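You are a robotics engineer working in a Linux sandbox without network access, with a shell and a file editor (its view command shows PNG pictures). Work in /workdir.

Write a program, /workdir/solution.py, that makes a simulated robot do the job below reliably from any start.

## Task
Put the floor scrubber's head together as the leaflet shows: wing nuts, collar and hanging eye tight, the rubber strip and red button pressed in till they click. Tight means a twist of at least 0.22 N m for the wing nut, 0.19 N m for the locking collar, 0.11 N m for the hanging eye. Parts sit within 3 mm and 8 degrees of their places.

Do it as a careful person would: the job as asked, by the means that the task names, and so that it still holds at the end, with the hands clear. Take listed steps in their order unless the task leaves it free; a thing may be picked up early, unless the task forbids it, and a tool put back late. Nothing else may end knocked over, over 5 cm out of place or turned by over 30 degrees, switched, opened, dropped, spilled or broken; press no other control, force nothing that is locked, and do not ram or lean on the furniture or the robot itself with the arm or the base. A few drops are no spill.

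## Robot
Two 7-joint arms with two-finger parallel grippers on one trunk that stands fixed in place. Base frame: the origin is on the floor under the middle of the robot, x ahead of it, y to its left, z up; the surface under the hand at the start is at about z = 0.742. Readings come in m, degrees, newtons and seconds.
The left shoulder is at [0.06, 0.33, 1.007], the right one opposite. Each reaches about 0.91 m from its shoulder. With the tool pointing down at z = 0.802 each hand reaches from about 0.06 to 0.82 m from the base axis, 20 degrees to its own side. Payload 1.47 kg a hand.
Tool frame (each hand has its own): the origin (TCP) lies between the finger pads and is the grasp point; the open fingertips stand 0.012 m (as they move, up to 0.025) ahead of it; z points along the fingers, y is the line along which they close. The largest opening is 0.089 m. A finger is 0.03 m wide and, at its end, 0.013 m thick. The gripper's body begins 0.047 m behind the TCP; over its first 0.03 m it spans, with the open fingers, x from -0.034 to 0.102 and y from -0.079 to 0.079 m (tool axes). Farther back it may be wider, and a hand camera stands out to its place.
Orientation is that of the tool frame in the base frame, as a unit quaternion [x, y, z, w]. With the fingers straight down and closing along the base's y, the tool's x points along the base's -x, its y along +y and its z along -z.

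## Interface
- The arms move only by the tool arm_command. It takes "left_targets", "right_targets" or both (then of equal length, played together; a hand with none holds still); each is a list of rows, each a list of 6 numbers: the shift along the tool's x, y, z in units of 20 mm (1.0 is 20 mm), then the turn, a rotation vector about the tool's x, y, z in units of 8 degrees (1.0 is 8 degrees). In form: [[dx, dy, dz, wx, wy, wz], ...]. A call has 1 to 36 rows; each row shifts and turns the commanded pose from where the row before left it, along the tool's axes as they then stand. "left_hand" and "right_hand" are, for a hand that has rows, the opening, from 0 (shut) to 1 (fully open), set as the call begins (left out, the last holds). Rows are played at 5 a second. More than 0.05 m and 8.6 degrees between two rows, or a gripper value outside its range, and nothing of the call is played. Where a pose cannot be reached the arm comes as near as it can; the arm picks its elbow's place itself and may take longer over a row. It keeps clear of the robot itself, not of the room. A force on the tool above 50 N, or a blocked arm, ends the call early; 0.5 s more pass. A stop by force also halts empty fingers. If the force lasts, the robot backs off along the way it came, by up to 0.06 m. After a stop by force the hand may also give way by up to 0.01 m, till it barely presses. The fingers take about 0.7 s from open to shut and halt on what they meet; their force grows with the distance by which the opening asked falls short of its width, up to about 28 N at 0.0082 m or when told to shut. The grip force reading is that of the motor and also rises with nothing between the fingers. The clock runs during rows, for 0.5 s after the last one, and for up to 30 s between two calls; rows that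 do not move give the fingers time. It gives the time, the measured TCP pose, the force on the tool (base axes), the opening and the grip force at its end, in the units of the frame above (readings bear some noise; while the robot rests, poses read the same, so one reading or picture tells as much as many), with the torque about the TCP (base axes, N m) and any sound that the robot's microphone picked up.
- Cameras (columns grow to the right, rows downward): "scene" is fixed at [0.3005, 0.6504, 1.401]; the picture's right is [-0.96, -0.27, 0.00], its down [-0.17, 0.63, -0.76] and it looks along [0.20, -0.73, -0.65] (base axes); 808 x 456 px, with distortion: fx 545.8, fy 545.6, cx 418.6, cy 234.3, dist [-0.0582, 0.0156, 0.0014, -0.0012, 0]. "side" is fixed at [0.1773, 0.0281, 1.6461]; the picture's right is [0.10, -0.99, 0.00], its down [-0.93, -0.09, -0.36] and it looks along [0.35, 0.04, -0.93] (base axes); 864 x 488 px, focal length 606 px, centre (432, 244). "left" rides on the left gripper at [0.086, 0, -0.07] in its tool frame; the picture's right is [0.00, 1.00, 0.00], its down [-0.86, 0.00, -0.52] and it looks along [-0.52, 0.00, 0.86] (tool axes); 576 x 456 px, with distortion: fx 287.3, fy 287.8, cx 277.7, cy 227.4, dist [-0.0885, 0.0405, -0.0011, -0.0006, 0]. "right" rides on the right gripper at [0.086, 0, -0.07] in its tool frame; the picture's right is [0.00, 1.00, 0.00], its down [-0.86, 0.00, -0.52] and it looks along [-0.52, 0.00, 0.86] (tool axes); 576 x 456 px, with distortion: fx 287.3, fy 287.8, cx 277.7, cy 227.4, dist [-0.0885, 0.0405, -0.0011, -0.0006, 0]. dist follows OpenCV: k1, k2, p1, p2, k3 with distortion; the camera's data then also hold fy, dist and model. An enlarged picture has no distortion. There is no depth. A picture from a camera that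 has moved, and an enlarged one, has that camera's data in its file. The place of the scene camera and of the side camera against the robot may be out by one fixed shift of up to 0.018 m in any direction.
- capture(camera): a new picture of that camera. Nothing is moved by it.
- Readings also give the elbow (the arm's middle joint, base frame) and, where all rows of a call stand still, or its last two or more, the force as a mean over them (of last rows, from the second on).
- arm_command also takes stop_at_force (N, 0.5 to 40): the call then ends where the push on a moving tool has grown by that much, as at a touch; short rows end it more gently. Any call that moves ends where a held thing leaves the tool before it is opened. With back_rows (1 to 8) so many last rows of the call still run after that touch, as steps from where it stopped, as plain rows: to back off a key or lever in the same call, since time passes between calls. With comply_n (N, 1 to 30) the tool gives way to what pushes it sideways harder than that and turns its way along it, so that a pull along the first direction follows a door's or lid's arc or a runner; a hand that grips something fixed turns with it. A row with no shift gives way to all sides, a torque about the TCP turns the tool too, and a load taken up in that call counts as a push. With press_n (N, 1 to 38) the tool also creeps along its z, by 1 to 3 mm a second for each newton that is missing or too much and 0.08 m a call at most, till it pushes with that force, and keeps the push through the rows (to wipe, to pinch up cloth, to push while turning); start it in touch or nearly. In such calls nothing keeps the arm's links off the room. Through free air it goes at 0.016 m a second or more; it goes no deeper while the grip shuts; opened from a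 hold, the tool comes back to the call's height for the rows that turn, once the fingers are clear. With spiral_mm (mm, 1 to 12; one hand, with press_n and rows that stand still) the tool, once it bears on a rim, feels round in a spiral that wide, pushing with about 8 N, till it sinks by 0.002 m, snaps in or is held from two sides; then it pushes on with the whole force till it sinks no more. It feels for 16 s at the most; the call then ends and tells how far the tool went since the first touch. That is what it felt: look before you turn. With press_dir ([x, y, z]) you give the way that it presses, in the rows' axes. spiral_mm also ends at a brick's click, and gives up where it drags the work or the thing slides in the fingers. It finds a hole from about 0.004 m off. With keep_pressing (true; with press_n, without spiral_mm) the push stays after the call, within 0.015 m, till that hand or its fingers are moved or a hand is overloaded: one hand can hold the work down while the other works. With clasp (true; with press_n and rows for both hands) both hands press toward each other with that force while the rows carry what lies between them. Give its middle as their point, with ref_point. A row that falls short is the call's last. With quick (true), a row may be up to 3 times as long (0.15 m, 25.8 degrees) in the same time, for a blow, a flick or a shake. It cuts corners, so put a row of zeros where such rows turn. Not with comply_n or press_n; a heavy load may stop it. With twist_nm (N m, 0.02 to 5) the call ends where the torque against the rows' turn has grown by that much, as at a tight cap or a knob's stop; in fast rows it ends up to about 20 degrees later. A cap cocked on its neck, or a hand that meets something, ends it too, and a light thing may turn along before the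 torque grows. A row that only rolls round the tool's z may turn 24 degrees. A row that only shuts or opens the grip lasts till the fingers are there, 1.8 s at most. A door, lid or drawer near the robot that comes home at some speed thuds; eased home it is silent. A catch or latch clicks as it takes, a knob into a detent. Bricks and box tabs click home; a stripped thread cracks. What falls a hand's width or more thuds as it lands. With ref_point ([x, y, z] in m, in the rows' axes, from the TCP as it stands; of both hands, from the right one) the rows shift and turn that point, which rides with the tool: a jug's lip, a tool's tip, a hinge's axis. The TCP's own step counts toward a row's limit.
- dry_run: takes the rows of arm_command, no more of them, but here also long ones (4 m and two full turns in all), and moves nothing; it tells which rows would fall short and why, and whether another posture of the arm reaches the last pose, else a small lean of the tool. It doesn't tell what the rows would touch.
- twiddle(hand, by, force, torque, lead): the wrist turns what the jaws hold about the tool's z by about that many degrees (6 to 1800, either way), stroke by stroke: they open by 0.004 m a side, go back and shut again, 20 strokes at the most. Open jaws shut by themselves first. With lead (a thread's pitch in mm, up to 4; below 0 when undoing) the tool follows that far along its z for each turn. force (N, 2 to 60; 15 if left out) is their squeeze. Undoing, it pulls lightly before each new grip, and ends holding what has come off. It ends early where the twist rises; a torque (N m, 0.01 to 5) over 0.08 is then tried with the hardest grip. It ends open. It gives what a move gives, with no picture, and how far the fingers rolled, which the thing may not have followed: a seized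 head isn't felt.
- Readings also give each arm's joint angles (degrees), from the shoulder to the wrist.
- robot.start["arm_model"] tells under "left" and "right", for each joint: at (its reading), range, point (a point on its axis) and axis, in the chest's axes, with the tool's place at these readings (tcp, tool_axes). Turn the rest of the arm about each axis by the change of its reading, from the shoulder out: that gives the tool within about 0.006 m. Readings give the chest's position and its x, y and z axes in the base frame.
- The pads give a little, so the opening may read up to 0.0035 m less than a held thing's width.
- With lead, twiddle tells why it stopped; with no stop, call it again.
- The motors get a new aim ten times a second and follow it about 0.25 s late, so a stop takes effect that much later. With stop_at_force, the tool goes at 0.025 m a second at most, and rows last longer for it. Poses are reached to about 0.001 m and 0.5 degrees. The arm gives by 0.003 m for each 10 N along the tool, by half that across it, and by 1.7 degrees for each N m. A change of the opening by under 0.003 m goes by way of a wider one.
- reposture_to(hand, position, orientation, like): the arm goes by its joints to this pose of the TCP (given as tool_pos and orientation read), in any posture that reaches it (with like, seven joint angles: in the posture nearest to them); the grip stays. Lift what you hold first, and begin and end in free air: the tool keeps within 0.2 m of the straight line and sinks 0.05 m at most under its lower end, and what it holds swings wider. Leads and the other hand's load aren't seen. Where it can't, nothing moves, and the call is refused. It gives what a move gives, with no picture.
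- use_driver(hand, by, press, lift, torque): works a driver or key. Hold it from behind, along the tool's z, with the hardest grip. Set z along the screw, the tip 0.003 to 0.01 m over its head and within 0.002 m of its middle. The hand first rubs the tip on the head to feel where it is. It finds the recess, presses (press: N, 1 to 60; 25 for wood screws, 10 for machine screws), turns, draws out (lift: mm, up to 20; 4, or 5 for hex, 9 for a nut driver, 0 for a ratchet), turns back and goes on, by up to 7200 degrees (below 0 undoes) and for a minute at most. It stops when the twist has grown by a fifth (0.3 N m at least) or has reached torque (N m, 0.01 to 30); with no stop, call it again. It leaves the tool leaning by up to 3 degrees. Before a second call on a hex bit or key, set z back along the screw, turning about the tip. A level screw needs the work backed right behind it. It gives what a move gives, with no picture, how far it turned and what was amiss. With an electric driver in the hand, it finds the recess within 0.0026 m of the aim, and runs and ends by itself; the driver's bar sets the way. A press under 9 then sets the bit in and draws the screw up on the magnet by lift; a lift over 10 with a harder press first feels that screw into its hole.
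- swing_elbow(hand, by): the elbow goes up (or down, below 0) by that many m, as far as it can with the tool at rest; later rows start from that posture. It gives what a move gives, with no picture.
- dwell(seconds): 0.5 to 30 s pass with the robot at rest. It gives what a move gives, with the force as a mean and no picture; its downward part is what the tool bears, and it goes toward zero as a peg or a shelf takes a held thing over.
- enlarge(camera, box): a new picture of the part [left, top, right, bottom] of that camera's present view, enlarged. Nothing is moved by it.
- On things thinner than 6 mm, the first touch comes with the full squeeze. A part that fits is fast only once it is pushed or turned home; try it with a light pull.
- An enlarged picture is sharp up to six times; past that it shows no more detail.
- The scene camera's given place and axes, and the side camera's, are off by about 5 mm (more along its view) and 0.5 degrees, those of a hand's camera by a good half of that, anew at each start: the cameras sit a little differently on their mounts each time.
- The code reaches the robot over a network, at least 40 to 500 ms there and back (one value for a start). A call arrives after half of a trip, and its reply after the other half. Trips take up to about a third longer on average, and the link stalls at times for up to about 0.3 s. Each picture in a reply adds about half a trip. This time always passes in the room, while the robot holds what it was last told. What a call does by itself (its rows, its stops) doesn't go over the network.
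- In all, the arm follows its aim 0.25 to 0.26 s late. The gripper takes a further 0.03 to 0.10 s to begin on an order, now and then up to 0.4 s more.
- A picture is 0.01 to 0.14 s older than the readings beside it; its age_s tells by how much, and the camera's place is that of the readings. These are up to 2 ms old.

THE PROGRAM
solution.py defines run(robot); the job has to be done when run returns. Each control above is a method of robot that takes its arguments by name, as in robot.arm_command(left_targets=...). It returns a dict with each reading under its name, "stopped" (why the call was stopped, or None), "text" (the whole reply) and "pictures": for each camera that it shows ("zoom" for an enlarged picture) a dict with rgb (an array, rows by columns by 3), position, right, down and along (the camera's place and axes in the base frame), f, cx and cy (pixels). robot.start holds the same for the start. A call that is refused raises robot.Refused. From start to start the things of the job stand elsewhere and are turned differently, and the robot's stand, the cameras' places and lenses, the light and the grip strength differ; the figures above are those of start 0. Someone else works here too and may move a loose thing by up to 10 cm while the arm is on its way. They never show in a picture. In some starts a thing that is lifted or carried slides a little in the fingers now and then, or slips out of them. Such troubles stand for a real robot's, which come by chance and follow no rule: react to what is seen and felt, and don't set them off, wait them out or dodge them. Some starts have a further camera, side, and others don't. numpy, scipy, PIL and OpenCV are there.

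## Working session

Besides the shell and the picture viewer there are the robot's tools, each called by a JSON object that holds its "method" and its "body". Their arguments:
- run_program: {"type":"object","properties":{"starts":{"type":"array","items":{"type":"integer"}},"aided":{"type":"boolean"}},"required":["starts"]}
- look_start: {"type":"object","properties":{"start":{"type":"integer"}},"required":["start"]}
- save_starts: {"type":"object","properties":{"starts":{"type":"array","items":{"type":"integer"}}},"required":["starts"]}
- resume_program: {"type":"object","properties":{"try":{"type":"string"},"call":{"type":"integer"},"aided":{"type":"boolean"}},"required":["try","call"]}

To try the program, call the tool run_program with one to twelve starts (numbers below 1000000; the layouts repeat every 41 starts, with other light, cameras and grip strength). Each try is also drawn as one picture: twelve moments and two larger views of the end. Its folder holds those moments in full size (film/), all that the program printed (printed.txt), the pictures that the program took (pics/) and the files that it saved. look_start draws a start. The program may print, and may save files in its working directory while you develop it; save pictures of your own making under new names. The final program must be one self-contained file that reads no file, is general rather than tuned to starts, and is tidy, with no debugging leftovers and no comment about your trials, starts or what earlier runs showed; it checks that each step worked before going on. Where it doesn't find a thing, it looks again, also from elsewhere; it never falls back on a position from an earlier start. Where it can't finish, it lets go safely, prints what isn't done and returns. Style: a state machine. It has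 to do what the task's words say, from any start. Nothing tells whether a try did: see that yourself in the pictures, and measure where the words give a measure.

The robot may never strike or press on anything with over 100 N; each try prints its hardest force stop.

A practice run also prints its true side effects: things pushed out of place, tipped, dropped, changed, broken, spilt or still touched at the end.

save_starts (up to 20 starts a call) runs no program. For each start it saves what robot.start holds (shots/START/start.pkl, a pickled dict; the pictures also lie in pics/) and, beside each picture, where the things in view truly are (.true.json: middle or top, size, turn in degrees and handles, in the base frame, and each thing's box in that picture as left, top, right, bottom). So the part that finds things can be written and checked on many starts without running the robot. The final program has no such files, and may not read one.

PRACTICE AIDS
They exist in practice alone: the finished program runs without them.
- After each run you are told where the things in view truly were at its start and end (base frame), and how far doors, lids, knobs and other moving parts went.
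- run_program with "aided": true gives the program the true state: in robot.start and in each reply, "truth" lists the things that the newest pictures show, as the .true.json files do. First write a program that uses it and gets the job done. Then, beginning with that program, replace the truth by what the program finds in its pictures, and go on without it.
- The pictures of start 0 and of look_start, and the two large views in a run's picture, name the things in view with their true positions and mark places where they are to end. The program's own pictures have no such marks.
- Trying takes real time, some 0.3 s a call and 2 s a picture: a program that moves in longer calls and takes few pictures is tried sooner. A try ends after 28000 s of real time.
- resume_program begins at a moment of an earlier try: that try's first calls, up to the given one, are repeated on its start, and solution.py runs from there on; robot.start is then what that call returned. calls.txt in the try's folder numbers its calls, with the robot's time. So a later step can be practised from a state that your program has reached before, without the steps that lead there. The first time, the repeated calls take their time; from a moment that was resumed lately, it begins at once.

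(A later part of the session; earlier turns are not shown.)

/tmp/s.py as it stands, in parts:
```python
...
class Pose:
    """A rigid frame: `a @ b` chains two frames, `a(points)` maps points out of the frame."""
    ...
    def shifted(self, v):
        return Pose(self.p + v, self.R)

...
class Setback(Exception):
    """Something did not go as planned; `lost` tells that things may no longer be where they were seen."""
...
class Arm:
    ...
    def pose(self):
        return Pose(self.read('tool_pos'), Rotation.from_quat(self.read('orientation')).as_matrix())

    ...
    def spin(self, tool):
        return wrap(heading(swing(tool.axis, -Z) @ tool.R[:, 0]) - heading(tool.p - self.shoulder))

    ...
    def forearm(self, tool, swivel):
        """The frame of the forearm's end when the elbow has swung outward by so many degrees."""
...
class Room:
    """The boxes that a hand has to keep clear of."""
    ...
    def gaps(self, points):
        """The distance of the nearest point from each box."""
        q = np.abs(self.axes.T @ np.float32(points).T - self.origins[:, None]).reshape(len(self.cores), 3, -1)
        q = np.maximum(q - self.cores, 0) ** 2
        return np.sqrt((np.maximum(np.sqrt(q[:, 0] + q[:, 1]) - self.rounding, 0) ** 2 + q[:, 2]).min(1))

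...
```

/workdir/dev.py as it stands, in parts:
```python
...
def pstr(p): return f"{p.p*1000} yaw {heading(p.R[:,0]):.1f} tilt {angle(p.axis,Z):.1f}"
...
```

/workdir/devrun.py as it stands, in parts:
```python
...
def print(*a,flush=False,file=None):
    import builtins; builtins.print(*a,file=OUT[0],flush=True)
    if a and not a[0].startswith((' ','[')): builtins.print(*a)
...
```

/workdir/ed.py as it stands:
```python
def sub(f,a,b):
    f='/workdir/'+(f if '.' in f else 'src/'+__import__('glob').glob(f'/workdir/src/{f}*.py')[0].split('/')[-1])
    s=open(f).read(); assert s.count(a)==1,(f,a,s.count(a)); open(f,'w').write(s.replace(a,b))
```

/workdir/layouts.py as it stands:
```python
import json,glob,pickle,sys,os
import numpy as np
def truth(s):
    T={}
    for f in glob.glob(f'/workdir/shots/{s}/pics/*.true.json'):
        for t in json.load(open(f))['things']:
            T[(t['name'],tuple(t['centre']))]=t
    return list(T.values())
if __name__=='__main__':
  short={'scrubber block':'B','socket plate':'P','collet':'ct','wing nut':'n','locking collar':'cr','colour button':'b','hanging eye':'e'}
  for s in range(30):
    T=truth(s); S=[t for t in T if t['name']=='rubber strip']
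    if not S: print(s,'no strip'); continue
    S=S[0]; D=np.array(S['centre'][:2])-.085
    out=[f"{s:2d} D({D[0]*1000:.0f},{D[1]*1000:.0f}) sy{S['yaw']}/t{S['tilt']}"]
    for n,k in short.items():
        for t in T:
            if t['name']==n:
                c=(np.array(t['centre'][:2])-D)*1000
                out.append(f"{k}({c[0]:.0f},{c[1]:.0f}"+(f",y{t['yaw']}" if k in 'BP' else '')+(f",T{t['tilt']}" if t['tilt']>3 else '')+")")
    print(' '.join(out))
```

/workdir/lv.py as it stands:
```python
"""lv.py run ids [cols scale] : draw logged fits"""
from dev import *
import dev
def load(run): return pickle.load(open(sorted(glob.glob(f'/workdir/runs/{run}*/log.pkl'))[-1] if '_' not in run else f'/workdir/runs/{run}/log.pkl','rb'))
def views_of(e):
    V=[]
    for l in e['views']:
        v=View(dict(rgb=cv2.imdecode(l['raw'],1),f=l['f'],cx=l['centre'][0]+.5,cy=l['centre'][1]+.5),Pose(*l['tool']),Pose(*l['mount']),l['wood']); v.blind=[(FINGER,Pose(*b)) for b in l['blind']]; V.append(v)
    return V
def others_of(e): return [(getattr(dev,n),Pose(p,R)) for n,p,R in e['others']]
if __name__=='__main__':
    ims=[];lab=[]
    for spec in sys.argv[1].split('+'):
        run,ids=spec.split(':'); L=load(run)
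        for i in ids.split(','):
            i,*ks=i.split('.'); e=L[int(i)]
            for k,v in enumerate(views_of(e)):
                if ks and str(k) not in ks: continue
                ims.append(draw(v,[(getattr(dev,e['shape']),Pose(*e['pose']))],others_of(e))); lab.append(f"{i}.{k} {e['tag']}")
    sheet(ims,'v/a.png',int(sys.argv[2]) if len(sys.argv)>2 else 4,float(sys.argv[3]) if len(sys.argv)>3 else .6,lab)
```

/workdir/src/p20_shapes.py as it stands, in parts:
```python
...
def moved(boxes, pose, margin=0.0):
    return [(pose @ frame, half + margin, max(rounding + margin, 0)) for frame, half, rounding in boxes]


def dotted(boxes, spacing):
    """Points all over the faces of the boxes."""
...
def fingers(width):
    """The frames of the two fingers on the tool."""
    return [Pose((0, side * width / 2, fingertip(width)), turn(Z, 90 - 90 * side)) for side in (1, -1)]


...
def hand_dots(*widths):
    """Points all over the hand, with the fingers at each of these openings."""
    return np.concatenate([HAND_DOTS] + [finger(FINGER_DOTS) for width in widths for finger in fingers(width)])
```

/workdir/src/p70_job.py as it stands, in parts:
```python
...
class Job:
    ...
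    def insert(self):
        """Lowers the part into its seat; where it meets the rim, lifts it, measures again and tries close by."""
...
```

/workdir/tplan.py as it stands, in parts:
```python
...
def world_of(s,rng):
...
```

```bash
cd /workdir && cp -r src src_v037 && python - <<'E'
from ed import sub
sub('p20','''FINGER_DOTS = dotted(FINGER.boxes, 6 * MM)
''','')
sub('p20','''def hand_boxes(width):
    return PALM + WRIST + [part for finger in fingers(width) for part in moved(FINGER.boxes, finger)]
''','''def finger_boxes(width):
    """The room that the fingers take up; a knuckle stands out from each, the further back the wider they are open."""
    knuckle = moved([box(-5.5, 5.5, 20, 39.5, -47, -35.5)], Pose(-0.21 * width * Z))
    return [piece for finger in fingers(width) for piece in moved(FINGER.boxes + knuckle, finger)]


def hand_boxes(width):
    return PALM + WRIST + finger_boxes(width)
''')
sub('p20','''[finger(FINGER_DOTS) for width in widths for finger in fingers(width)])''','''[dotted(finger_boxes(width), 6 * MM) for width in widths])''')
sub('p70','''        if arm.pose.gap(tool)[0] > 3.5 * MM:
            raise Setback('the fingers met''','''        if arm.pose.gap(tool)[0] > 3.5 * MM:
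            arm.unreached.append(tool)
            raise Setback('the fingers met''')
E
grep -n FINGER_DOTS src/*.py *.py; python q.py 037 41 42 61 109 | cut -c1-200
```

```text
sol_033.py:277:FINGER_DOTS = dotted(FINGER.boxes, 6 * MM)
sol_033.py:298:    return np.concatenate([HAND_DOTS] + [finger(FINGER_DOTS) for width in widths for finger in fingers(width)])
== 037_start41
[1028s c65] CARRY socket plate
    hand #13 q0.55 d[ 0.35 -0.02 -1.02] r[ 0.06 0.07 -5.58] err[ 0.57 0.28 -0.25] tt0
[1198s c96] PICK wing nut
    left j [ 14.8 14.7 -6.2 136.6 -29. 23.7 -50. ] p [515.4 280.3 776.9] aimgap 0.2 F [-0.5 0.1 0. ]
    right j [-18.9 11.2 -2.1 91.1 0.4 77.9 -0.1] p [ 560.1 -519.9 1039.8] aimgap 0.3 F [-0.1 0.1 -0.3]
    >>> wing nut, pick: the fingers did not close on it as expected
[1204s c101] RECOVER wing nut
[1461s c160] SCREW wing nut
    twists 9: [0.197, 0.29, 0.297, 0.37]
[1768s c281] SCREW wing nut
    twists 9: [0.207, 0.263, 0.263, 0.363]
[2156s c438] SCREW locking collar
    twists 5: [0.18, 0.223, 0.253, 0.307]
[2397s c526] SCREW hanging eye
    twists 3: [-0.133, 0.16, 0.2]
[2617s c594] CARRY red button
    !! right arm_command stopped in row 9 (right hand): the held thing left the tool; the commanded pose is now the measured one []
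    left j [ -9.1 11.4 -13.3 91. 2.3 78.2 -1.6] p [ 558.6 521.3 1041.2] aimgap 0.4 F [-0.1 -0.8 0.2]
    right j [ -3.7 40. 35.3 87.3 -24.1 60.8 -91.2] p [623.9 -86.6 850.8] aimgap 0.0 F [-0.1 -0.1 0.1]
    >>> red button, carry: the part slipped out of the fingers
[2619s c595] RECOVER red button
[2754s c626] SORT red button
    STRIP #77 q0.31 moved [-0.45 -0.07] -0.12
[2868s c631] PICK red button
    right cost 31.2 w17.8 point in tool [-12.5 0. 22.5] lean -50 picklean 44 spin 98 (285, 0) side None
[2879s c638] SET_DOWN red button
[2930s c649] PICK red button
    right cost 9.9 w17.8 point in tool [-9. 0. 22.5] lean -8 picklean 55 spin -40 (0, 0) side 0
    hand #81 q0.46 d[ 2.04 0.3 -1.34] r[ 1.16 -1.43 0.03] err[-0.65 -0.14 1.29] tt64
[2941s c656] CARRY red button
    BLOCK #82 q0.33 moved [-1.29 -3.21] -1.67
[2959s c661] INSERT red button
    snap
[3002s c682] LOOK rubber strip
    part #89 q0.31 [660.17 140.65 744. ] yaw 90.1 tilt 0.0 err[0.17 0.65 0. ] tt0
[3054s c704] CARRY rubber strip
    hand #92 q0.26 d[ 0.47 0.02 -0. ] r[-0.03 -0. -0.04] err[-0.37 0.29 1.4 ] tt2
[3089s c719] CHECK rubber strip
    BLOCK #93 q0.44 moved [3.75 0.02] -0.32
    seated #95 q0.32 [-0.24 -0.41 -6.45] yaw -179.9 tilt 2.0 err[0.11 0.81 2.54] tt0
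[3121s c727] PRESS rubber strip
    snap
[1535s real 3147 sim 1469 c739] FINISH rubber strip
    >>> The scrubber head is put together.
== 037_start42
[1197s c119] SCREW wing nut
    twists 11: [0.227, 0.307, 0.307, 0.35]
[1545s c251] SCREW wing nut
    twists 9: [0.177, 0.197, 0.283, 0.373]
[1936s c402] SCREW locking collar
    twists 2: [-0.26, 0.283]
[2161s c487] SCREW hanging eye
    twists 2: [-0.153, 0.163]
[2374s c571] PRESS red button
    snap
[2403s c584] LOOK rubber strip
    part #83 q0.33 [710.68 90.35 740.81] yaw 90.2 tilt 0.9 err[ 0.42 0.31 -3.19] tt0
[2442s c594] PICK rubber strip
    left j [ 25.1 50.2 -11.7 75.3 11.4 50.8 101.3] p [708.8 131.8 784.6] aimgap 0.0 F [0.4 0.2 0.6]
    right j [-11.5 10.9 -10.8 91.8 2.5 77.4 -1.7] p [ 558.4 -520.5 1039.2] aimgap 0.2 F [ 0.7 -0.2 -0.2]
    >>> rubber strip, pick: the fingers met something on the way down
[2451s c600] RECOVER rubber strip
[2594s c638] PICK rubber strip
    hand #86 q0.31 d[-0.39 0.25 0.01] r[ 0.1 -0. -0.1] err[ 0.59 -0.32 -0.58] tt2
[2631s c658] INSERT_STRIP rubber strip
    snap
[2651s c666] CHECK rubber strip
    BLOCK #89 q0.45 moved [ 5.43 -0.03] -0.18
[1299s real 2697 sim 1304 c674] FINISH rubber strip
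    >>> The scrubber head is put together.
== 037_start61
[1254s c121] SCREW wing nut
    twists 10: [0.223, 0.237, 0.297, 0.353]
[1549s c221] PICK wing nut
    hand #33 q0.65 d[-0.11 -0.24 1.47] r[ 0.2 -0.57 -0.26] err[-0.19 -0.56 -0.56] tt0
[1602s c246] SCREW wing nut
    left j [ -23.7 52.2 27. 82.3 26.6 55.6 -111.1] p [694.7 240.8 793.9] aimgap 0.2 F [-0.6 1. 0. ]
    right j [ 18.9 61.5 26.9 52.1 -26.5 62.4 -46.8] p [687.7 55.9 827.5] aimgap 0.0 F [-0.4 -0.1 0.2]
    >>> wing nut, screw: the hand could not turn back
    twists 6: [0.237, 0.283, 0.29, 0.29]
[1823s c316] RECOVER wing nut
[1852s c328] SCREW wing nut
    twists 3: [-0.033, 0.2, 0.42]
[2058s c426] SCREW locking collar
    twists 4: [-0.15, 0.197, 0.273, 0.283]
[2268s c508] SCREW hanging eye
    twists 3: [-0.1, 0.137, 0.17]
[2511s c595] PRESS red button
    snap
[2572s c617] PICK rubber strip
    left cost 11.8 w6.0 point in tool [ 0. 0. 22.17] lean 0 picklean 0 spin 99 (180, 0) side 1
    left j [ 19.8 64.1 -28.2 45.5 26.2 74.9 89.6] p [760.9 227.2 825.3] aimgap 0.1 F [-0.5 -0.4 -0.7]
    right j [-20.9 11.4 0.1 90.8 0.1 77.8 -0.1] p [ 561.9 -520.4 1040.2] aimgap 0.1 F [-0.4 -0.5 0.3]
    >>> rubber strip, pick: it has been moved
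[2580s c621] RECOVER rubber strip
[2768s c660] PICK rubber strip
    left cost 13.7 w6.0 point in tool [ 0. 0. 20.17] lean 0 picklean 0 spin 98 (180, 0) side 1
[2785s c671] CARRY rubber strip
    hand #94 q0.29 d[0.4 0.06 0. ] r[-0.14 0. -0.01] err[0.03 0.07 1.22] tt2
[2829s c686] CHECK rubber strip
    BLOCK #95 q0.51 moved [ 3.99 -0.94] 0.07
    seated #97 q0.39 [-1.76 -0.14 -6.92] yaw -179.8 tilt 0.6 err[-0.28 1.24 2.08] tt0
[2852s c694] PRESS rubber strip
    snap
[2864s c699] CHECK rubber strip
    seated #100 q0.38 [-0.95 -0.22 -7.78] yaw -179.9 tilt 1.2 err[0.01 0.38 2.22] tt0
[1448s real 2883 sim 1421 c707] FINISH rubber strip
    >>> The scrubber head is put together.
== 037_start109
[361s c47] SORT socket plate
    wing nut [ 611.08 -293.92 744.81] yaw 153.6 tilt 0.0 err[0.08 2.08 4.56] tt0
[962s c54] PICK socket plate
    hand #11 q0.62 d[-1.06 0.43 0.6 ] r[0.12 0.25 0.04] err[0.28 1.1 1.04] tt0
[1123s c93] CARRY wing nut
    hand #20 q0.53 d[0.19 0.11 0.19] r[-0.92 0.13 0.48] err[-0.52 -0.38 1.95] tt2
[1145s c98] INSERT wing nut
    hand #22 q0.57 d[ 0.01 -0.03 0.05] r[-0.41 -0.52 -0.93] err[-0.59 -0.37 1.89] tt1
    hand #23 q0.57 d[ 0.02 -0.05 0.05] r[-0.22 -0.4 -0.43] err[-0.65 0.05 2.56] tt1
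    3 touches
[1215s c121] SCREW wing nut
    twists 10: [0.237, 0.273, 0.31, 0.35]
[1588s c245] SCREW wing nut
    twists 10: [0.24, 0.25, 0.27, 0.35]
[2040s c401] SCREW locking collar
    twists 2: [-0.053, 0.327]
[2250s c455] PICK hanging eye
    hand #63 q0.44 d[-0.44 0.21 0.2 ] r[ 0.12 9.18 -0.18] err[-0.03 -0.15 -2.77] tt99
[2262s c462] SET_DOWN hanging eye
[2303s c473] PICK hanging eye
    left cost 21.2 w25.5 point in tool [-12.5 0. 22.37] lean -42 picklean 57 spin 32 (180, 0) side 0
[2315s c480] CARRY hanging eye
    left j [-126.8 -30.3 150.8 93.5 16.7 60.6 20.1] p [572.9 38.9 885.9] aimgap 0.3 F [-0.4 0.2 -0.8]
    right j [-26.3 11.2 6.1 91.3 -1. 77.8 0.6] p [ 559.4 -520.2 1039.7] aimgap 0.4 F [ 0. -0.7 -0.1]
    >>> hanging eye, carry: the part turned between the fingers
[2318s c481] RECOVER hanging eye
[2534s c525] PICK hanging eye
    left cost 21.6 w25.5 point in tool [-12.5 0. 22.37] lean -42 picklean 57 spin 16 (180, 0) side 0
    hand #68 q0.71 d[-1.48 0.34 0.3 ] r[ 0.15 0.06 -0.25] err[-0.74 -0.67 -0.69] tt99
[2574s c539] INSERT hanging eye
    6 touches
[2651s c576] SCREW hanging eye
    twists 2: [-0.08, 0.177]
[2817s c619] CHECK hanging eye
    seated #84 q0.61 [ 0.39 0.15 -7.43] yaw 89.9 tilt 0.7 err[-0.37 0.33 1.64] tt0
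[2872s c644] CARRY red button
    hand #88 q0.56 d[ 0.08 0.21 -0.04] r[ 3.26 -0.36 0.01] err[-0.45 0.13 0.97] tt1
[2884s c649] INSERT red button
    snap
[2916s c668] LOOK rubber strip
    part #94 q0.28 [660.91 40.48 744. ] yaw 90.1 tilt 0.0 err[0.91 0.48 0. ] tt0
[2962s c680] PICK rubber strip
    left j [-15.8 11.2 -5.6 91.2 1. 77.8 -0.7] p [ 560. 520. 1040.2] aimgap 0.6 F [ 0.2 0.4 -0.2]
    right j [ 26.2 53.5 4.5 61. -4.1 65.8 120.6] p [662. -0.7 822.2] aimgap 0.2 F [-0.3 0.7 0.5]
    >>> rubber strip, pick: it has been moved
[2968s c684] RECOVER rubber strip
[3058s c711] LOOK rubber strip
    part #96 q0.29 [660.49 40.36 744. ] yaw 90.2 tilt 0.0 err[0.49 0.36 0. ] tt0
[3113s c722] PICK rubber strip
    hand #97 q0.27 d[0.1 0.42 0. ] r[-0.05 0. 0.39] err[0.14 0.52 0.53] tt4
[3127s c733] CARRY rubber strip
    hand #99 q0.27 d[ 0.04 -0.04 0. ] r[-0.07 -0. -0.02] err[ 0.35 -0.08 -0.3 ] tt4
[3139s c740] INSERT_STRIP rubber strip
    snap
[3158s c748] CHECK rubber strip
    BLOCK #100 q0.50 moved [5.19 0.35] -0.04
    seated #102 q0.33 [-1.04 0.52 -8.24] yaw 180.0 tilt 0.7 err[0.91 1.1 1.75] tt0
[1731s real 3182 sim 1622 c756] FINISH rubber strip
    >>> The scrubber head is put together.
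```

```bash
cd /workdir && grep -n "could not turn back" -B14 runs/037_start61/dev.txt | cut -c1-220; grep -n "slipped out" -A60 runs/037_start41/dev.txt | cut -c1-200 | head -50; ls runs/037_start41/pics | grep -v zoom | head -20
```

```text
112-      BLOCK #39 q0.62 moved [ 0.34 -0.14] 0.14
113-      feel 4 free off [ 0.85  0.29 -0.4 ] F [ 0.3  0.2 -0.5] 
114-      BLOCK #40 q0.67 moved [-0.24  0.72] -0.34
115-      feel 4 free off [0.59 0.35 0.15] F [ 0.2 -0.5 -1.2] 
116-      !! right arm_command stopped in row 10 (right hand): the torque grew by the amount asked; the commanded pose is now the measured one []
117-      twist -0.040 spin -107 w 5.6 F [ 1.2 -0.4  6. ]
118-      twist 0.080 spin -111 w 5.6 F [ 0.7 -0.5  5.3]
119-      twist 0.237 spin -116 w 5.8 F [ 0.9 -1.4  5. ]
120-      twist 0.283 spin -119 w 5.8 F [ 0.6 -1.3  5.6]
121-      twist 0.290 spin -121 w 5.8 F [ 1.  -2.   4.9]
122-      twist 0.290 spin -124 w 5.8 F [ 0.7 -0.9  6.3]
123-      left j [ -23.7   52.2   27.    82.3   26.6   55.6 -111.1] p [694.7 240.8 793.9] aimgap 0.2 F [-0.6  1.   0. ]
124-      right j [ 18.9  61.5  26.9  52.1 -26.5  62.4 -46.8] p [687.7  55.9 827.5] aimgap 0.0 F [-0.4 -0.1  0.2]
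125-      widths [58.1, 12.3, 12.0, 12.2, 12.3, 12.1, 12.1, 12.6, 12.0, 12.3, 11.9, 12.5, 12.2, 12.0]
126:wing nut, screw: the hand could not turn back
257:red button, carry: the part slipped out of the fingers
258-[1198s real 2619 sim 1239 c595] RECOVER red button
259-[1201s real 2621 sim 1241 c597] SURVEY red button
260-      reposture_to left [ -8.3  11.1 -13.9] [-16.   11.2  -5.3]
261-      reposture_to right [-4.6 15.6 41.1] [10.8 13.3 21.8]
262-[1244s real 2754 sim 1279 c626] SORT red button
263-      STRIP #77 q0.31 moved [-0.45 -0.07] -0.12
264-      red button [656.4  -90.41 755.91] yaw 21.6 tilt 90.0 err[-0.29  0.22  2.91] tt90
265-      rubber strip [660.2  140.57 744.  ] yaw 90.0 tilt 0.0 err[0.2  0.57 0.  ] tt0
266-[1244s real 2765 sim 1279 c626] CHOOSE red button
267-[1244s real 2765 sim 1279 c626] LOOK red button
268-      part #78 q0.63 [656.63 -91.14 753.15] yaw 20.8 tilt 90.0 err[-0.18 -0.56  0.15] tt90
269-[1286s real 2787 sim 1298 c630] PLAN red button
270-[1286s real 2868 sim 1298 c631] PICK red button
271-      right cost 31.2 w17.8 point in tool [-12.5   0.   22.5] lean -50 picklean 44 spin 98 (285, 0) side None
272-      feel 3 free off [ 0.83 -0.07  0.34] F [-0.5 -0.3 -0.4] 
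273-      feel 2.5 TOUCH off [-0.79 -0.48  2.53] F [0.9 1.  1. ] 
274-      grip w 17.4 ff 27.8
275-      hand #79 q0.50 d[0.01 0.07 0.03] r[ 0.07 -0.9  -0.12] err[-0.18 -0.24 -0.44] tt90
276-[1327s real 2879 sim 1308 c638] SET_DOWN red button
277-      feel 3 free off [-0.43  0.83  0.11] F [ 0.  -0.5 -1.3] 
278-      feel 2 TOUCH off [-0.23  0.94  7.11] F [-0.7  0.6  0.9] 
279-[1341s real 2889 sim 1318 c644] LOOK red button
280-      part #80 q0.59 [508.25  -3.55 747.91] yaw 172.5 tilt 63.4 err[ 0.2  -0.46 -0.06] tt62
281-[1348s real 2901 sim 1322 c648] PLAN red button
282-[1348s real 2930 sim 1322 c649] PICK red button
283-      right cost 9.9 w17.8 point in tool [-9.   0.  22.5] lean -8 picklean 55 spin -40 (0, 0) side 0
284-      feel 3 free off [-0.38  0.67 -0.66] F [0.5 0.8 0.6] 
285-      feel 2.5 free off [-0.38  0.57  0.24] F [-0.5  0.2 -0.6] 
286-      grip w 17.6 ff 27.7
287-      hand #81 q0.46 d[ 2.04  0.3  -1.34] r[ 1.16 -1.43  0.03] err[-0.65 -0.14  1.29] tt64
288-[1374s real 2941 sim 1331 c656] CARRY red button
289-      BLOCK #82 q0.33 moved [-1.29 -3.21] -1.67
290-      hand #83 q0.48 d[-0.08 -0.04  0.01] r[0.02 1.63 0.01] err[-0.6  -0.74  1.17] tt2
291-[1382s real 2959 sim 1342 c661] INSERT red button
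292-      feel 2 TOUCH off [ 0.17 -0.33  7.74] F [-0.7  0.1  0.5] held [-0.47 -0.03 -0.3 ] yaw 0.5 tilt 0.3
293-      BLOCK #84 q0.53 moved [ 0.24 -0.55] -0.09
294-      hand #85 q0.52 d[-0.06 -0.05  0.08] r[-1.89 -0.01  0.27] err[-0.31 -0.48  0.3 ] tt1
295-      feel 2 TOUCH off [ 0.14 -0.03  4.06] F [-0.2 -0.2 -0.6] held [ 0.08 -0.09 -3.91] yaw -0.5 tilt 0.3
296-      !! right arm_command  ['heard: snap']
297-      feel 5 free off [-0.16 -0.33  1.06] F [ 0.3 -2.4  1.8] held [-0.37  0.11 -6.95] yaw -0.1 tilt 0.1
298-[1403s real 2985 sim 1367 c674] CHECK red button
299-      BLOCK #86 q0.63 moved [-0.58  0.79] 0.28
300-      BLOCK #87 q0.69 moved [0.33 0.1 ] -0.05
301-      seated #88 q0.78 [ 0.06 -0.07 -8.13] yaw -180.0 tilt 0.3 err[-0.19  0.08 -0.13] tt0
302-[1413s real 3002 sim 1379 c682] CHOOSE red button
303-[1413s real 3002 sim 1379 c682] LOOK rubber strip
304-      part #89 q0.31 [660.17 140.65 744.  ] yaw 90.1 tilt 0.0 err[0.17 0.65 0.  ] tt0
305-[1431s real 3033 sim 1393 c691] PLAN rubber strip
306-[1431s real 3038 sim 1393 c692] PICK rubber strip
000_left.json
000_left.png
000_right.json
000_right.png
000_scene.json
000_scene.png
000_side.json
000_side.png
```

View /workdir/runs/037_start41/film.png

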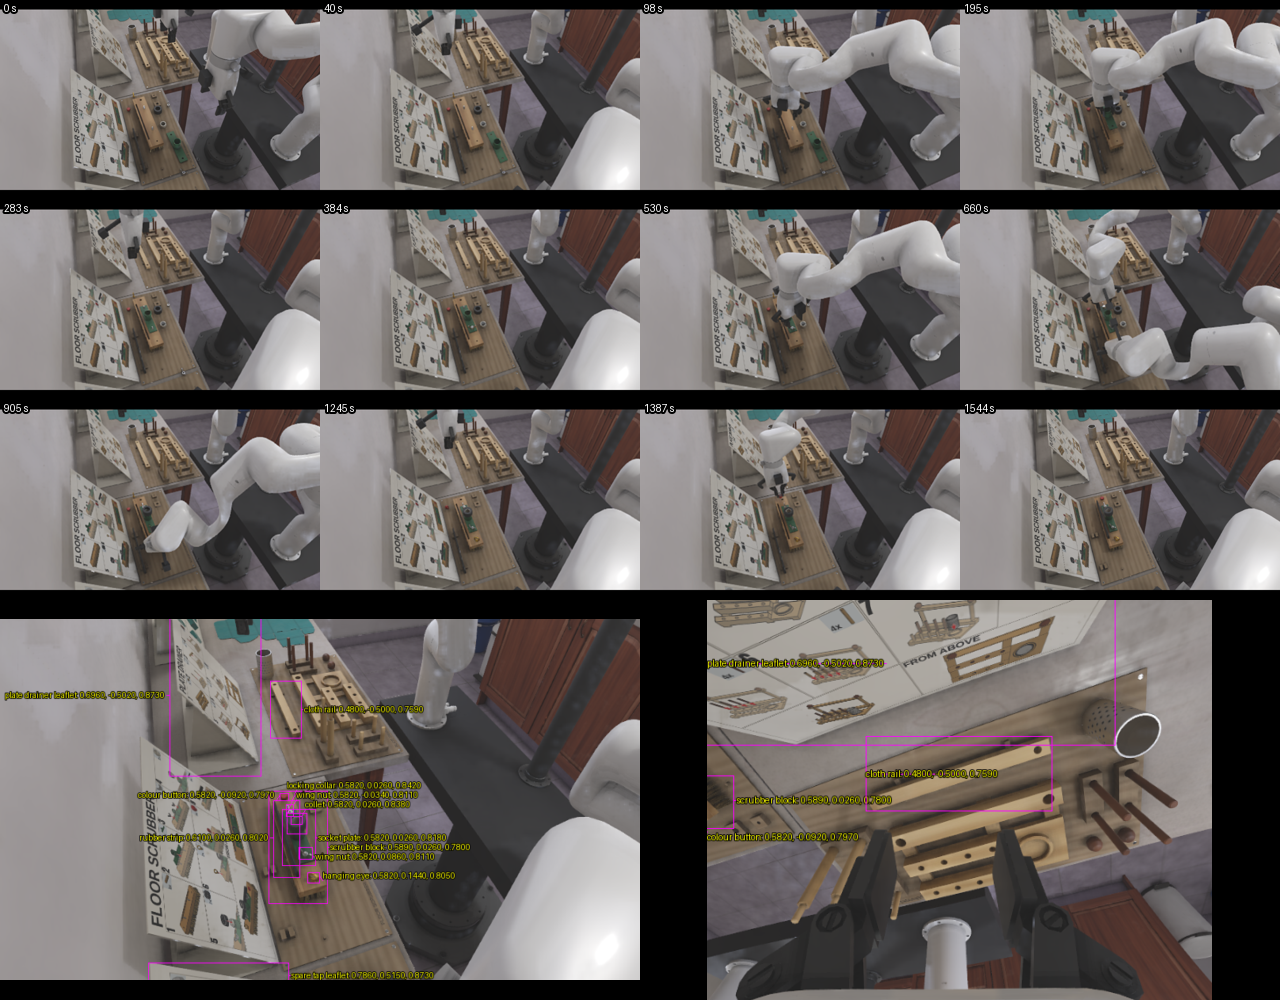

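```bash
cd /workdir && ls runs/037_start41/film && python - <<'E'
import cv2,glob,numpy as np
F=sorted(glob.glob('runs/037_start41/film/*.png')); I=[cv2.imread(f) for f in F]; print(I[0].shape)
h,w=I[0].shape[:2]
x0,x1,y0,y1=int(.30*w),int(.39*w),int(.22*h),int(.40*h)
ref=cv2.cvtColor(I[0],cv2.COLOR_BGR2GRAY)[y0:y1,x0:x1].astype(np.float32)
for f,im in zip(F,I):
    g=cv2.cvtColor(im,cv2.COLOR_BGR2GRAY)[y0:y1,x0:x1].astype(np.float32)
    print(f,np.round(cv2.phaseCorrelate(ref,g,cv2.createHanningWindow(ref.shape[::-1],cv2.CV_32F))[0],2),np.abs(g-ref).mean().round(1))
E
```

```text
00_0s.png
01_40s.png
02_98s.png
03_195s.png
04_283s.png
05_384s.png
06_530s.png
07_660s.png
08_905s.png
09_1245s.png
10_1387s.png
11_1544s.png
(400, 640, 3)
runs/037_start41/film/00_0s.png [ 0. -0.] 0.0
runs/037_start41/film/01_40s.png [-0.1  -0.33] 8.2
runs/037_start41/film/02_98s.png [-0.01 -0.28] 5.5
runs/037_start41/film/03_195s.png [ 0.04 -0.33] 5.2
runs/037_start41/film/04_283s.png [-0.09 -0.31] 5.1
runs/037_start41/film/05_384s.png [-0.16 -0.27] 5.5
runs/037_start41/film/06_530s.png [ 0.02 -0.23] 5.5
runs/037_start41/film/07_660s.png [-0.04 -0.42] 5.2
runs/037_start41/film/08_905s.png [ 0.03 -0.29] 5.3
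runs/037_start41/film/09_1245s.png [-0.09 -0.32] 6.1
runs/037_start41/film/10_1387s.png [-4.92  0.8 ] 18.0
runs/037_start41/film/11_1544s.png [-4.68  0.54] 18.9
```

```bash
cd /workdir && export OMP_NUM_THREADS=1 OPENBLAS_NUM_THREADS=1; cat tplan.py | head -40; cat > /tmp/t42.py <<'E'
import sys; sys.path.insert(0,'/workdir')
from lv import *
from tplan import world_of
L=load('037_start41')
board=[Pose(*e['pose']) for e in L if e['shape']=='BOARD'][0]; print(pstr(board))
w=world_of(0); w=w[0] if isinstance(w,tuple) else w
arm=w.arms[1]
room=Room(moved(LEAFLETS,board))
for i in range(78,86):
    e=L[i]
    for v in e['views'][:2]:
        T=Pose(*v['tool'])
        for dz in (0,-0.035) if e['tag']=='hand' and i<82 else (0,):
            t=T.shifted(dz*Z)
            print(i,e['tag'],t.p*1000,'axis',t.axis,'spin %.0f'%arm.spin(t),'hand gap',room.gaps(t(hand_dots(0.02)))*1000,'forearm',[ (room.gaps(arm.forearm(t,s)(FOREARM_DOTS*[1,-1,1]))*1000).round(0).tolist() for s in(-25,0,25,50,75)])
E
python /tmp/t42.py
```

```text
from dev import *
from layouts import truth
KN={'socket plate':PLATE_KIND,'collet':COLLET_KIND,'wing nut':NUT_KIND,'locking collar':COLLAR_KIND,'rubber strip':STRIP_KIND,'colour button':BUTTON_KIND,'hanging eye':EYE_KIND}
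def world_of(s,rng):
    st=pickle.load(open(f'shots/{s}/start.pkl','rb')); T=truth(s)
    W=World([Arm(None,x,st) for x in('left','right')])
    S=[t for t in T if t['name']=='rubber strip'][0]; W.board=Pose([S['centre'][0]-.085,S['centre'][1]-.085,.744])
    b=[t for t in T if t['name']=='scrubber block'][0]; W.block=Pose([*b['centre'][:2],.796],turn(Z,b['yaw']))
    T=sorted(T,key=lambda t:W.block.inv(t['centre'])[0])
    for t in T:
        if t['name'] in KN:
            k=KN[t['name']]; p=[p for p in W.parts if p.kind is k and not p.lying][0]
            if t['tilt']>45:
                way=min((w for w,_ in k.ways),key=lambda w:abs(w-t['tilt']))
                p.lying=resting(k.shape,turn(Z,rng.uniform(0,360))@turn(X,way),.744 if t['foot_top_z'][0]>.735 else .744).shifted([*t['centre'][:2],0])
            else:
                R=turn(Z,t['yaw'])@turn(Y,t['tilt']); p.lying=Pose(np.array(t['centre'])-R@k.shape.centre,R)
                if t['tilt']<3: p.lying.p[2]=t['foot_top_z'][0]
    return W
def gstr(c,part,W):
    g=c.grasp; q=g.tool.inv(g.point)
    return f"{c.arm.side[0]}{c.cost:.0f}"+(f"/l{angle(g.tool.axis,-Z)*np.sign(g.tool.R[2,0]):.0f}" if angle(g.tool.axis,-Z)>1 else '')+(f"/u{q[0]*1000:.0f}" if abs(q[0])>1e-4 else '')+('/tilt' if c.start[1] else '')
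def plan_all(W,rng):
    out=[]; t0=time.time()
    for p in W.parts:
        t1=time.time()
        c=next(carries_to_seat(W,p),None); o=p.name.split()[-1][:3]+(':T ' if angle(p.lying.axis,Z)>45 else ':')
        if not c or c.cost>12:
            b,cost=elbow_room(W,p)
            if cost<(c.cost if c else np.inf)-4: W.block=b; o+='shift(%s) '%(c and round(c.cost)); c=next(carries_to_seat(W,p),None)
        if not c:
            d=next(detours(W,p),None)
            if d:
                o+='via '+gstr(d,p,W)+'->t%.0f '%angle(d.goal.pose.axis,Z); p.lying=d.goal.pose; c=next(carries_to_seat(W,p),None)
        o+=gstr(c,p,W)+('/w%.0f'%(c.grasp.width*1000) if c.grasp.width<.005 else '') if c else 'NONE'
        p.lying=None; p.seated=p.seat.spun(0 if p.shape in(PLATE,STRIP) else rng.uniform(0,180))@Pose(p.home*Z)
        if p.thread:
            S=screwings(W,p); o+=(f"[{S[0].worker.side[0]}{S[0].cost:.0f}"+(f"/l{angle(S[0].axis,-Z):.0f}" if angle(S[0].axis,-Z)>1 else '')+"]" if S[0].cost>4 else '') if S else '[NONE]'
        if time.time()-t1>8: o+='(%.0fs)'%(time.time()-t1)
        if len(o)>6: out.append(o)
[575.3   55.85 744.  ] yaw 0.1 tilt 0.0Traceback (most recent call last):
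  File "/tmp/t42.py", line 6, in <module>
    w=world_of(0); w=w[0] if isinstance(w,tuple) else w
TypeError: world_of() missing 1 required positional argument: 'rng'
```

```bash
cd /workdir && export OMP_NUM_THREADS=1 OPENBLAS_NUM_THREADS=1; sed -i 's/world_of(0)/world_of(0,np.random.default_rng(0))/' /tmp/t42.py; python /tmp/t42.py; grep -n "c6[2-7][0-9]\]" runs/037_start41/dev.txt; sed -n '626,665p' runs/037_start41/calls.txt | tr '\n' ';'
```

```text
[575.3   55.85 744.  ] yaw 0.1 tilt 0.0
78 part [648.3 -98.9 826.3] axis [ 0. -0. -1.] spin -30 hand gap [ 29.39 103.84] forearm [[231.0, 163.0], [216.0, 141.0], [190.0, 119.0], [167.0, 111.0], [154.0, 112.0]]
78 part [ 669.1 -108.4  826.2] axis [ 0.  0. -1.] spin 121 hand gap [ 33.51 109.59] forearm [[214.0, 143.0], [203.0, 123.0], [180.0, 102.0], [158.0, 93.0], [145.0, 94.0]]
79 hand [ 644.4 -116.1  808.8] axis [ 0.02  0.69 -0.72] spin 97 hand gap [42.59 35.6 ] forearm [[201.0, 128.0], [218.0, 117.0], [221.0, 85.0], [223.0, 51.0], [208.0, 35.0]]
79 hand [ 644.4 -116.1  773.8] axis [ 0.02  0.69 -0.72] spin 97 hand gap [22.02 19.18] forearm [[180.0, 105.0], [196.0, 97.0], [199.0, 69.0], [205.0, 32.0], [197.0, 14.0]]
80 part [486.9  -4.1 824.1] axis [-0.    0.01 -1.  ] spin -31 hand gap [158.18 241.59] forearm [[343.0, 306.0], [312.0, 278.0], [280.0, 256.0], [258.0, 250.0], [253.0, 226.0]]
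80 part [485.8 -25.7 819.9] axis [ 0.21  0.15 -0.97] spin 61 hand gap [185.67 246.52] forearm [[370.0, 312.0], [331.0, 281.0], [298.0, 240.0], [279.0, 241.0], [280.0, 236.0]]
81 hand [483.   -2.3 808.1] axis [ 0.82 -0.03 -0.57] spin -40 hand gap [189.23 259.97] forearm [[395.0, 355.0], [390.0, 361.0], [392.0, 375.0], [402.0, 360.0], [389.0, 309.0]]
81 hand [483.   -2.3 773.1] axis [ 0.82 -0.03 -0.57] spin -40 hand gap [180.74 249.51] forearm [[373.0, 340.0], [368.0, 346.0], [372.0, 360.0], [382.0, 341.0], [371.0, 292.0]]
82 level [590.4 -99.  844.8] axis [-0.03  0.11 -0.99] spin -112 hand gap [96.22 95.52] forearm [[289.0, 212.0], [269.0, 187.0], [245.0, 157.0], [216.0, 135.0], [198.0, 132.0]]
82 level [590.4 -99.  844.8] axis [-0.03  0.11 -0.99] spin -112 hand gap [96.22 95.52] forearm [[289.0, 212.0], [269.0, 187.0], [245.0, 157.0], [216.0, 135.0], [198.0, 132.0]]
83 hand [590.4 -99.  844.8] axis [-0.03  0.11 -0.99] spin -112 hand gap [96.22 95.52] forearm [[289.0, 212.0], [269.0, 187.0], [245.0, 157.0], [216.0, 135.0], [198.0, 132.0]]
84 level [583.4 -98.6 834.7] axis [-0.02  0.14 -0.99] spin -114 hand gap [96.31 94.9 ] forearm [[293.0, 214.0], [270.0, 184.0], [244.0, 157.0], [218.0, 132.0], [198.0, 127.0]]
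84 level [583.4 -98.6 834.7] axis [-0.02  0.14 -0.99] spin -114 hand gap [96.31 94.9 ] forearm [[293.0, 214.0], [270.0, 184.0], [244.0, 157.0], [218.0, 132.0], [198.0, 127.0]]
85 hand [583.4 -98.6 834.7] axis [-0.02  0.14 -0.99] spin -114 hand gap [96.31 94.9 ] forearm [[293.0, 214.0], [270.0, 184.0], [244.0, 157.0], [218.0, 132.0], [198.0, 127.0]]
262:[1244s real 2754 sim 1279 c626] SORT red button
266:[1244s real 2765 sim 1279 c626] CHOOSE red button
267:[1244s real 2765 sim 1279 c626] LOOK red button
269:[1286s real 2787 sim 1298 c630] PLAN red button
270:[1286s real 2868 sim 1298 c631] PICK red button
276:[1327s real 2879 sim 1308 c638] SET_DOWN red button
279:[1341s real 2889 sim 1318 c644] LOOK red button
281:[1348s real 2901 sim 1322 c648] PLAN red button
282:[1348s real 2930 sim 1322 c649] PICK red button
288:[1374s real 2941 sim 1331 c656] CARRY red button
291:[1382s real 2959 sim 1342 c661] INSERT red button
298:[1403s real 2985 sim 1367 c674] CHECK red button
626 1246.3 s enlarge;627 1279.6 s arm_command;628 1279.8 s enlarge;629 1285.5 s arm_command;630 1285.6 s enlarge;631 1315.8 s dry_run;632 1318.9 s arm_command;633 1319.0 s enlarge;634 1321.8 s arm_command;635 1323.8 s arm_command;636 1324.9 s arm_command;637 1326.9 s arm_command;638 1327.0 s enlarge;639 1332.9 s arm_command;640 1335.6 s arm_command;641 1336.6 s arm_command;642 1338.7 s arm_command;643 1339.7 s arm_command;644 1341.2 s arm_command;645 1343.7 s arm_command;646 1343.8 s enlarge;647 1348.1 s arm_command;648 1348.2 s enlarge;649 1361.7 s dry_run;650 1366.5 s arm_command;651 1366.7 s enlarge;652 1369.4 s arm_command;653 1371.3 s arm_command;654 1372.5 s arm_command;655 1374.5 s arm_command;656 1374.7 s enlarge;657 1381.5 s arm_command;658 1381.6 s enlarge;659 1381.8 s enlarge;660 1382.0 s enlarge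;661 1387.2 s enlarge;662 1389.0 s arm_command;663 1390.8 s arm_command;664 1392.3 s arm_command;665 1392.5 s enlarge;
```

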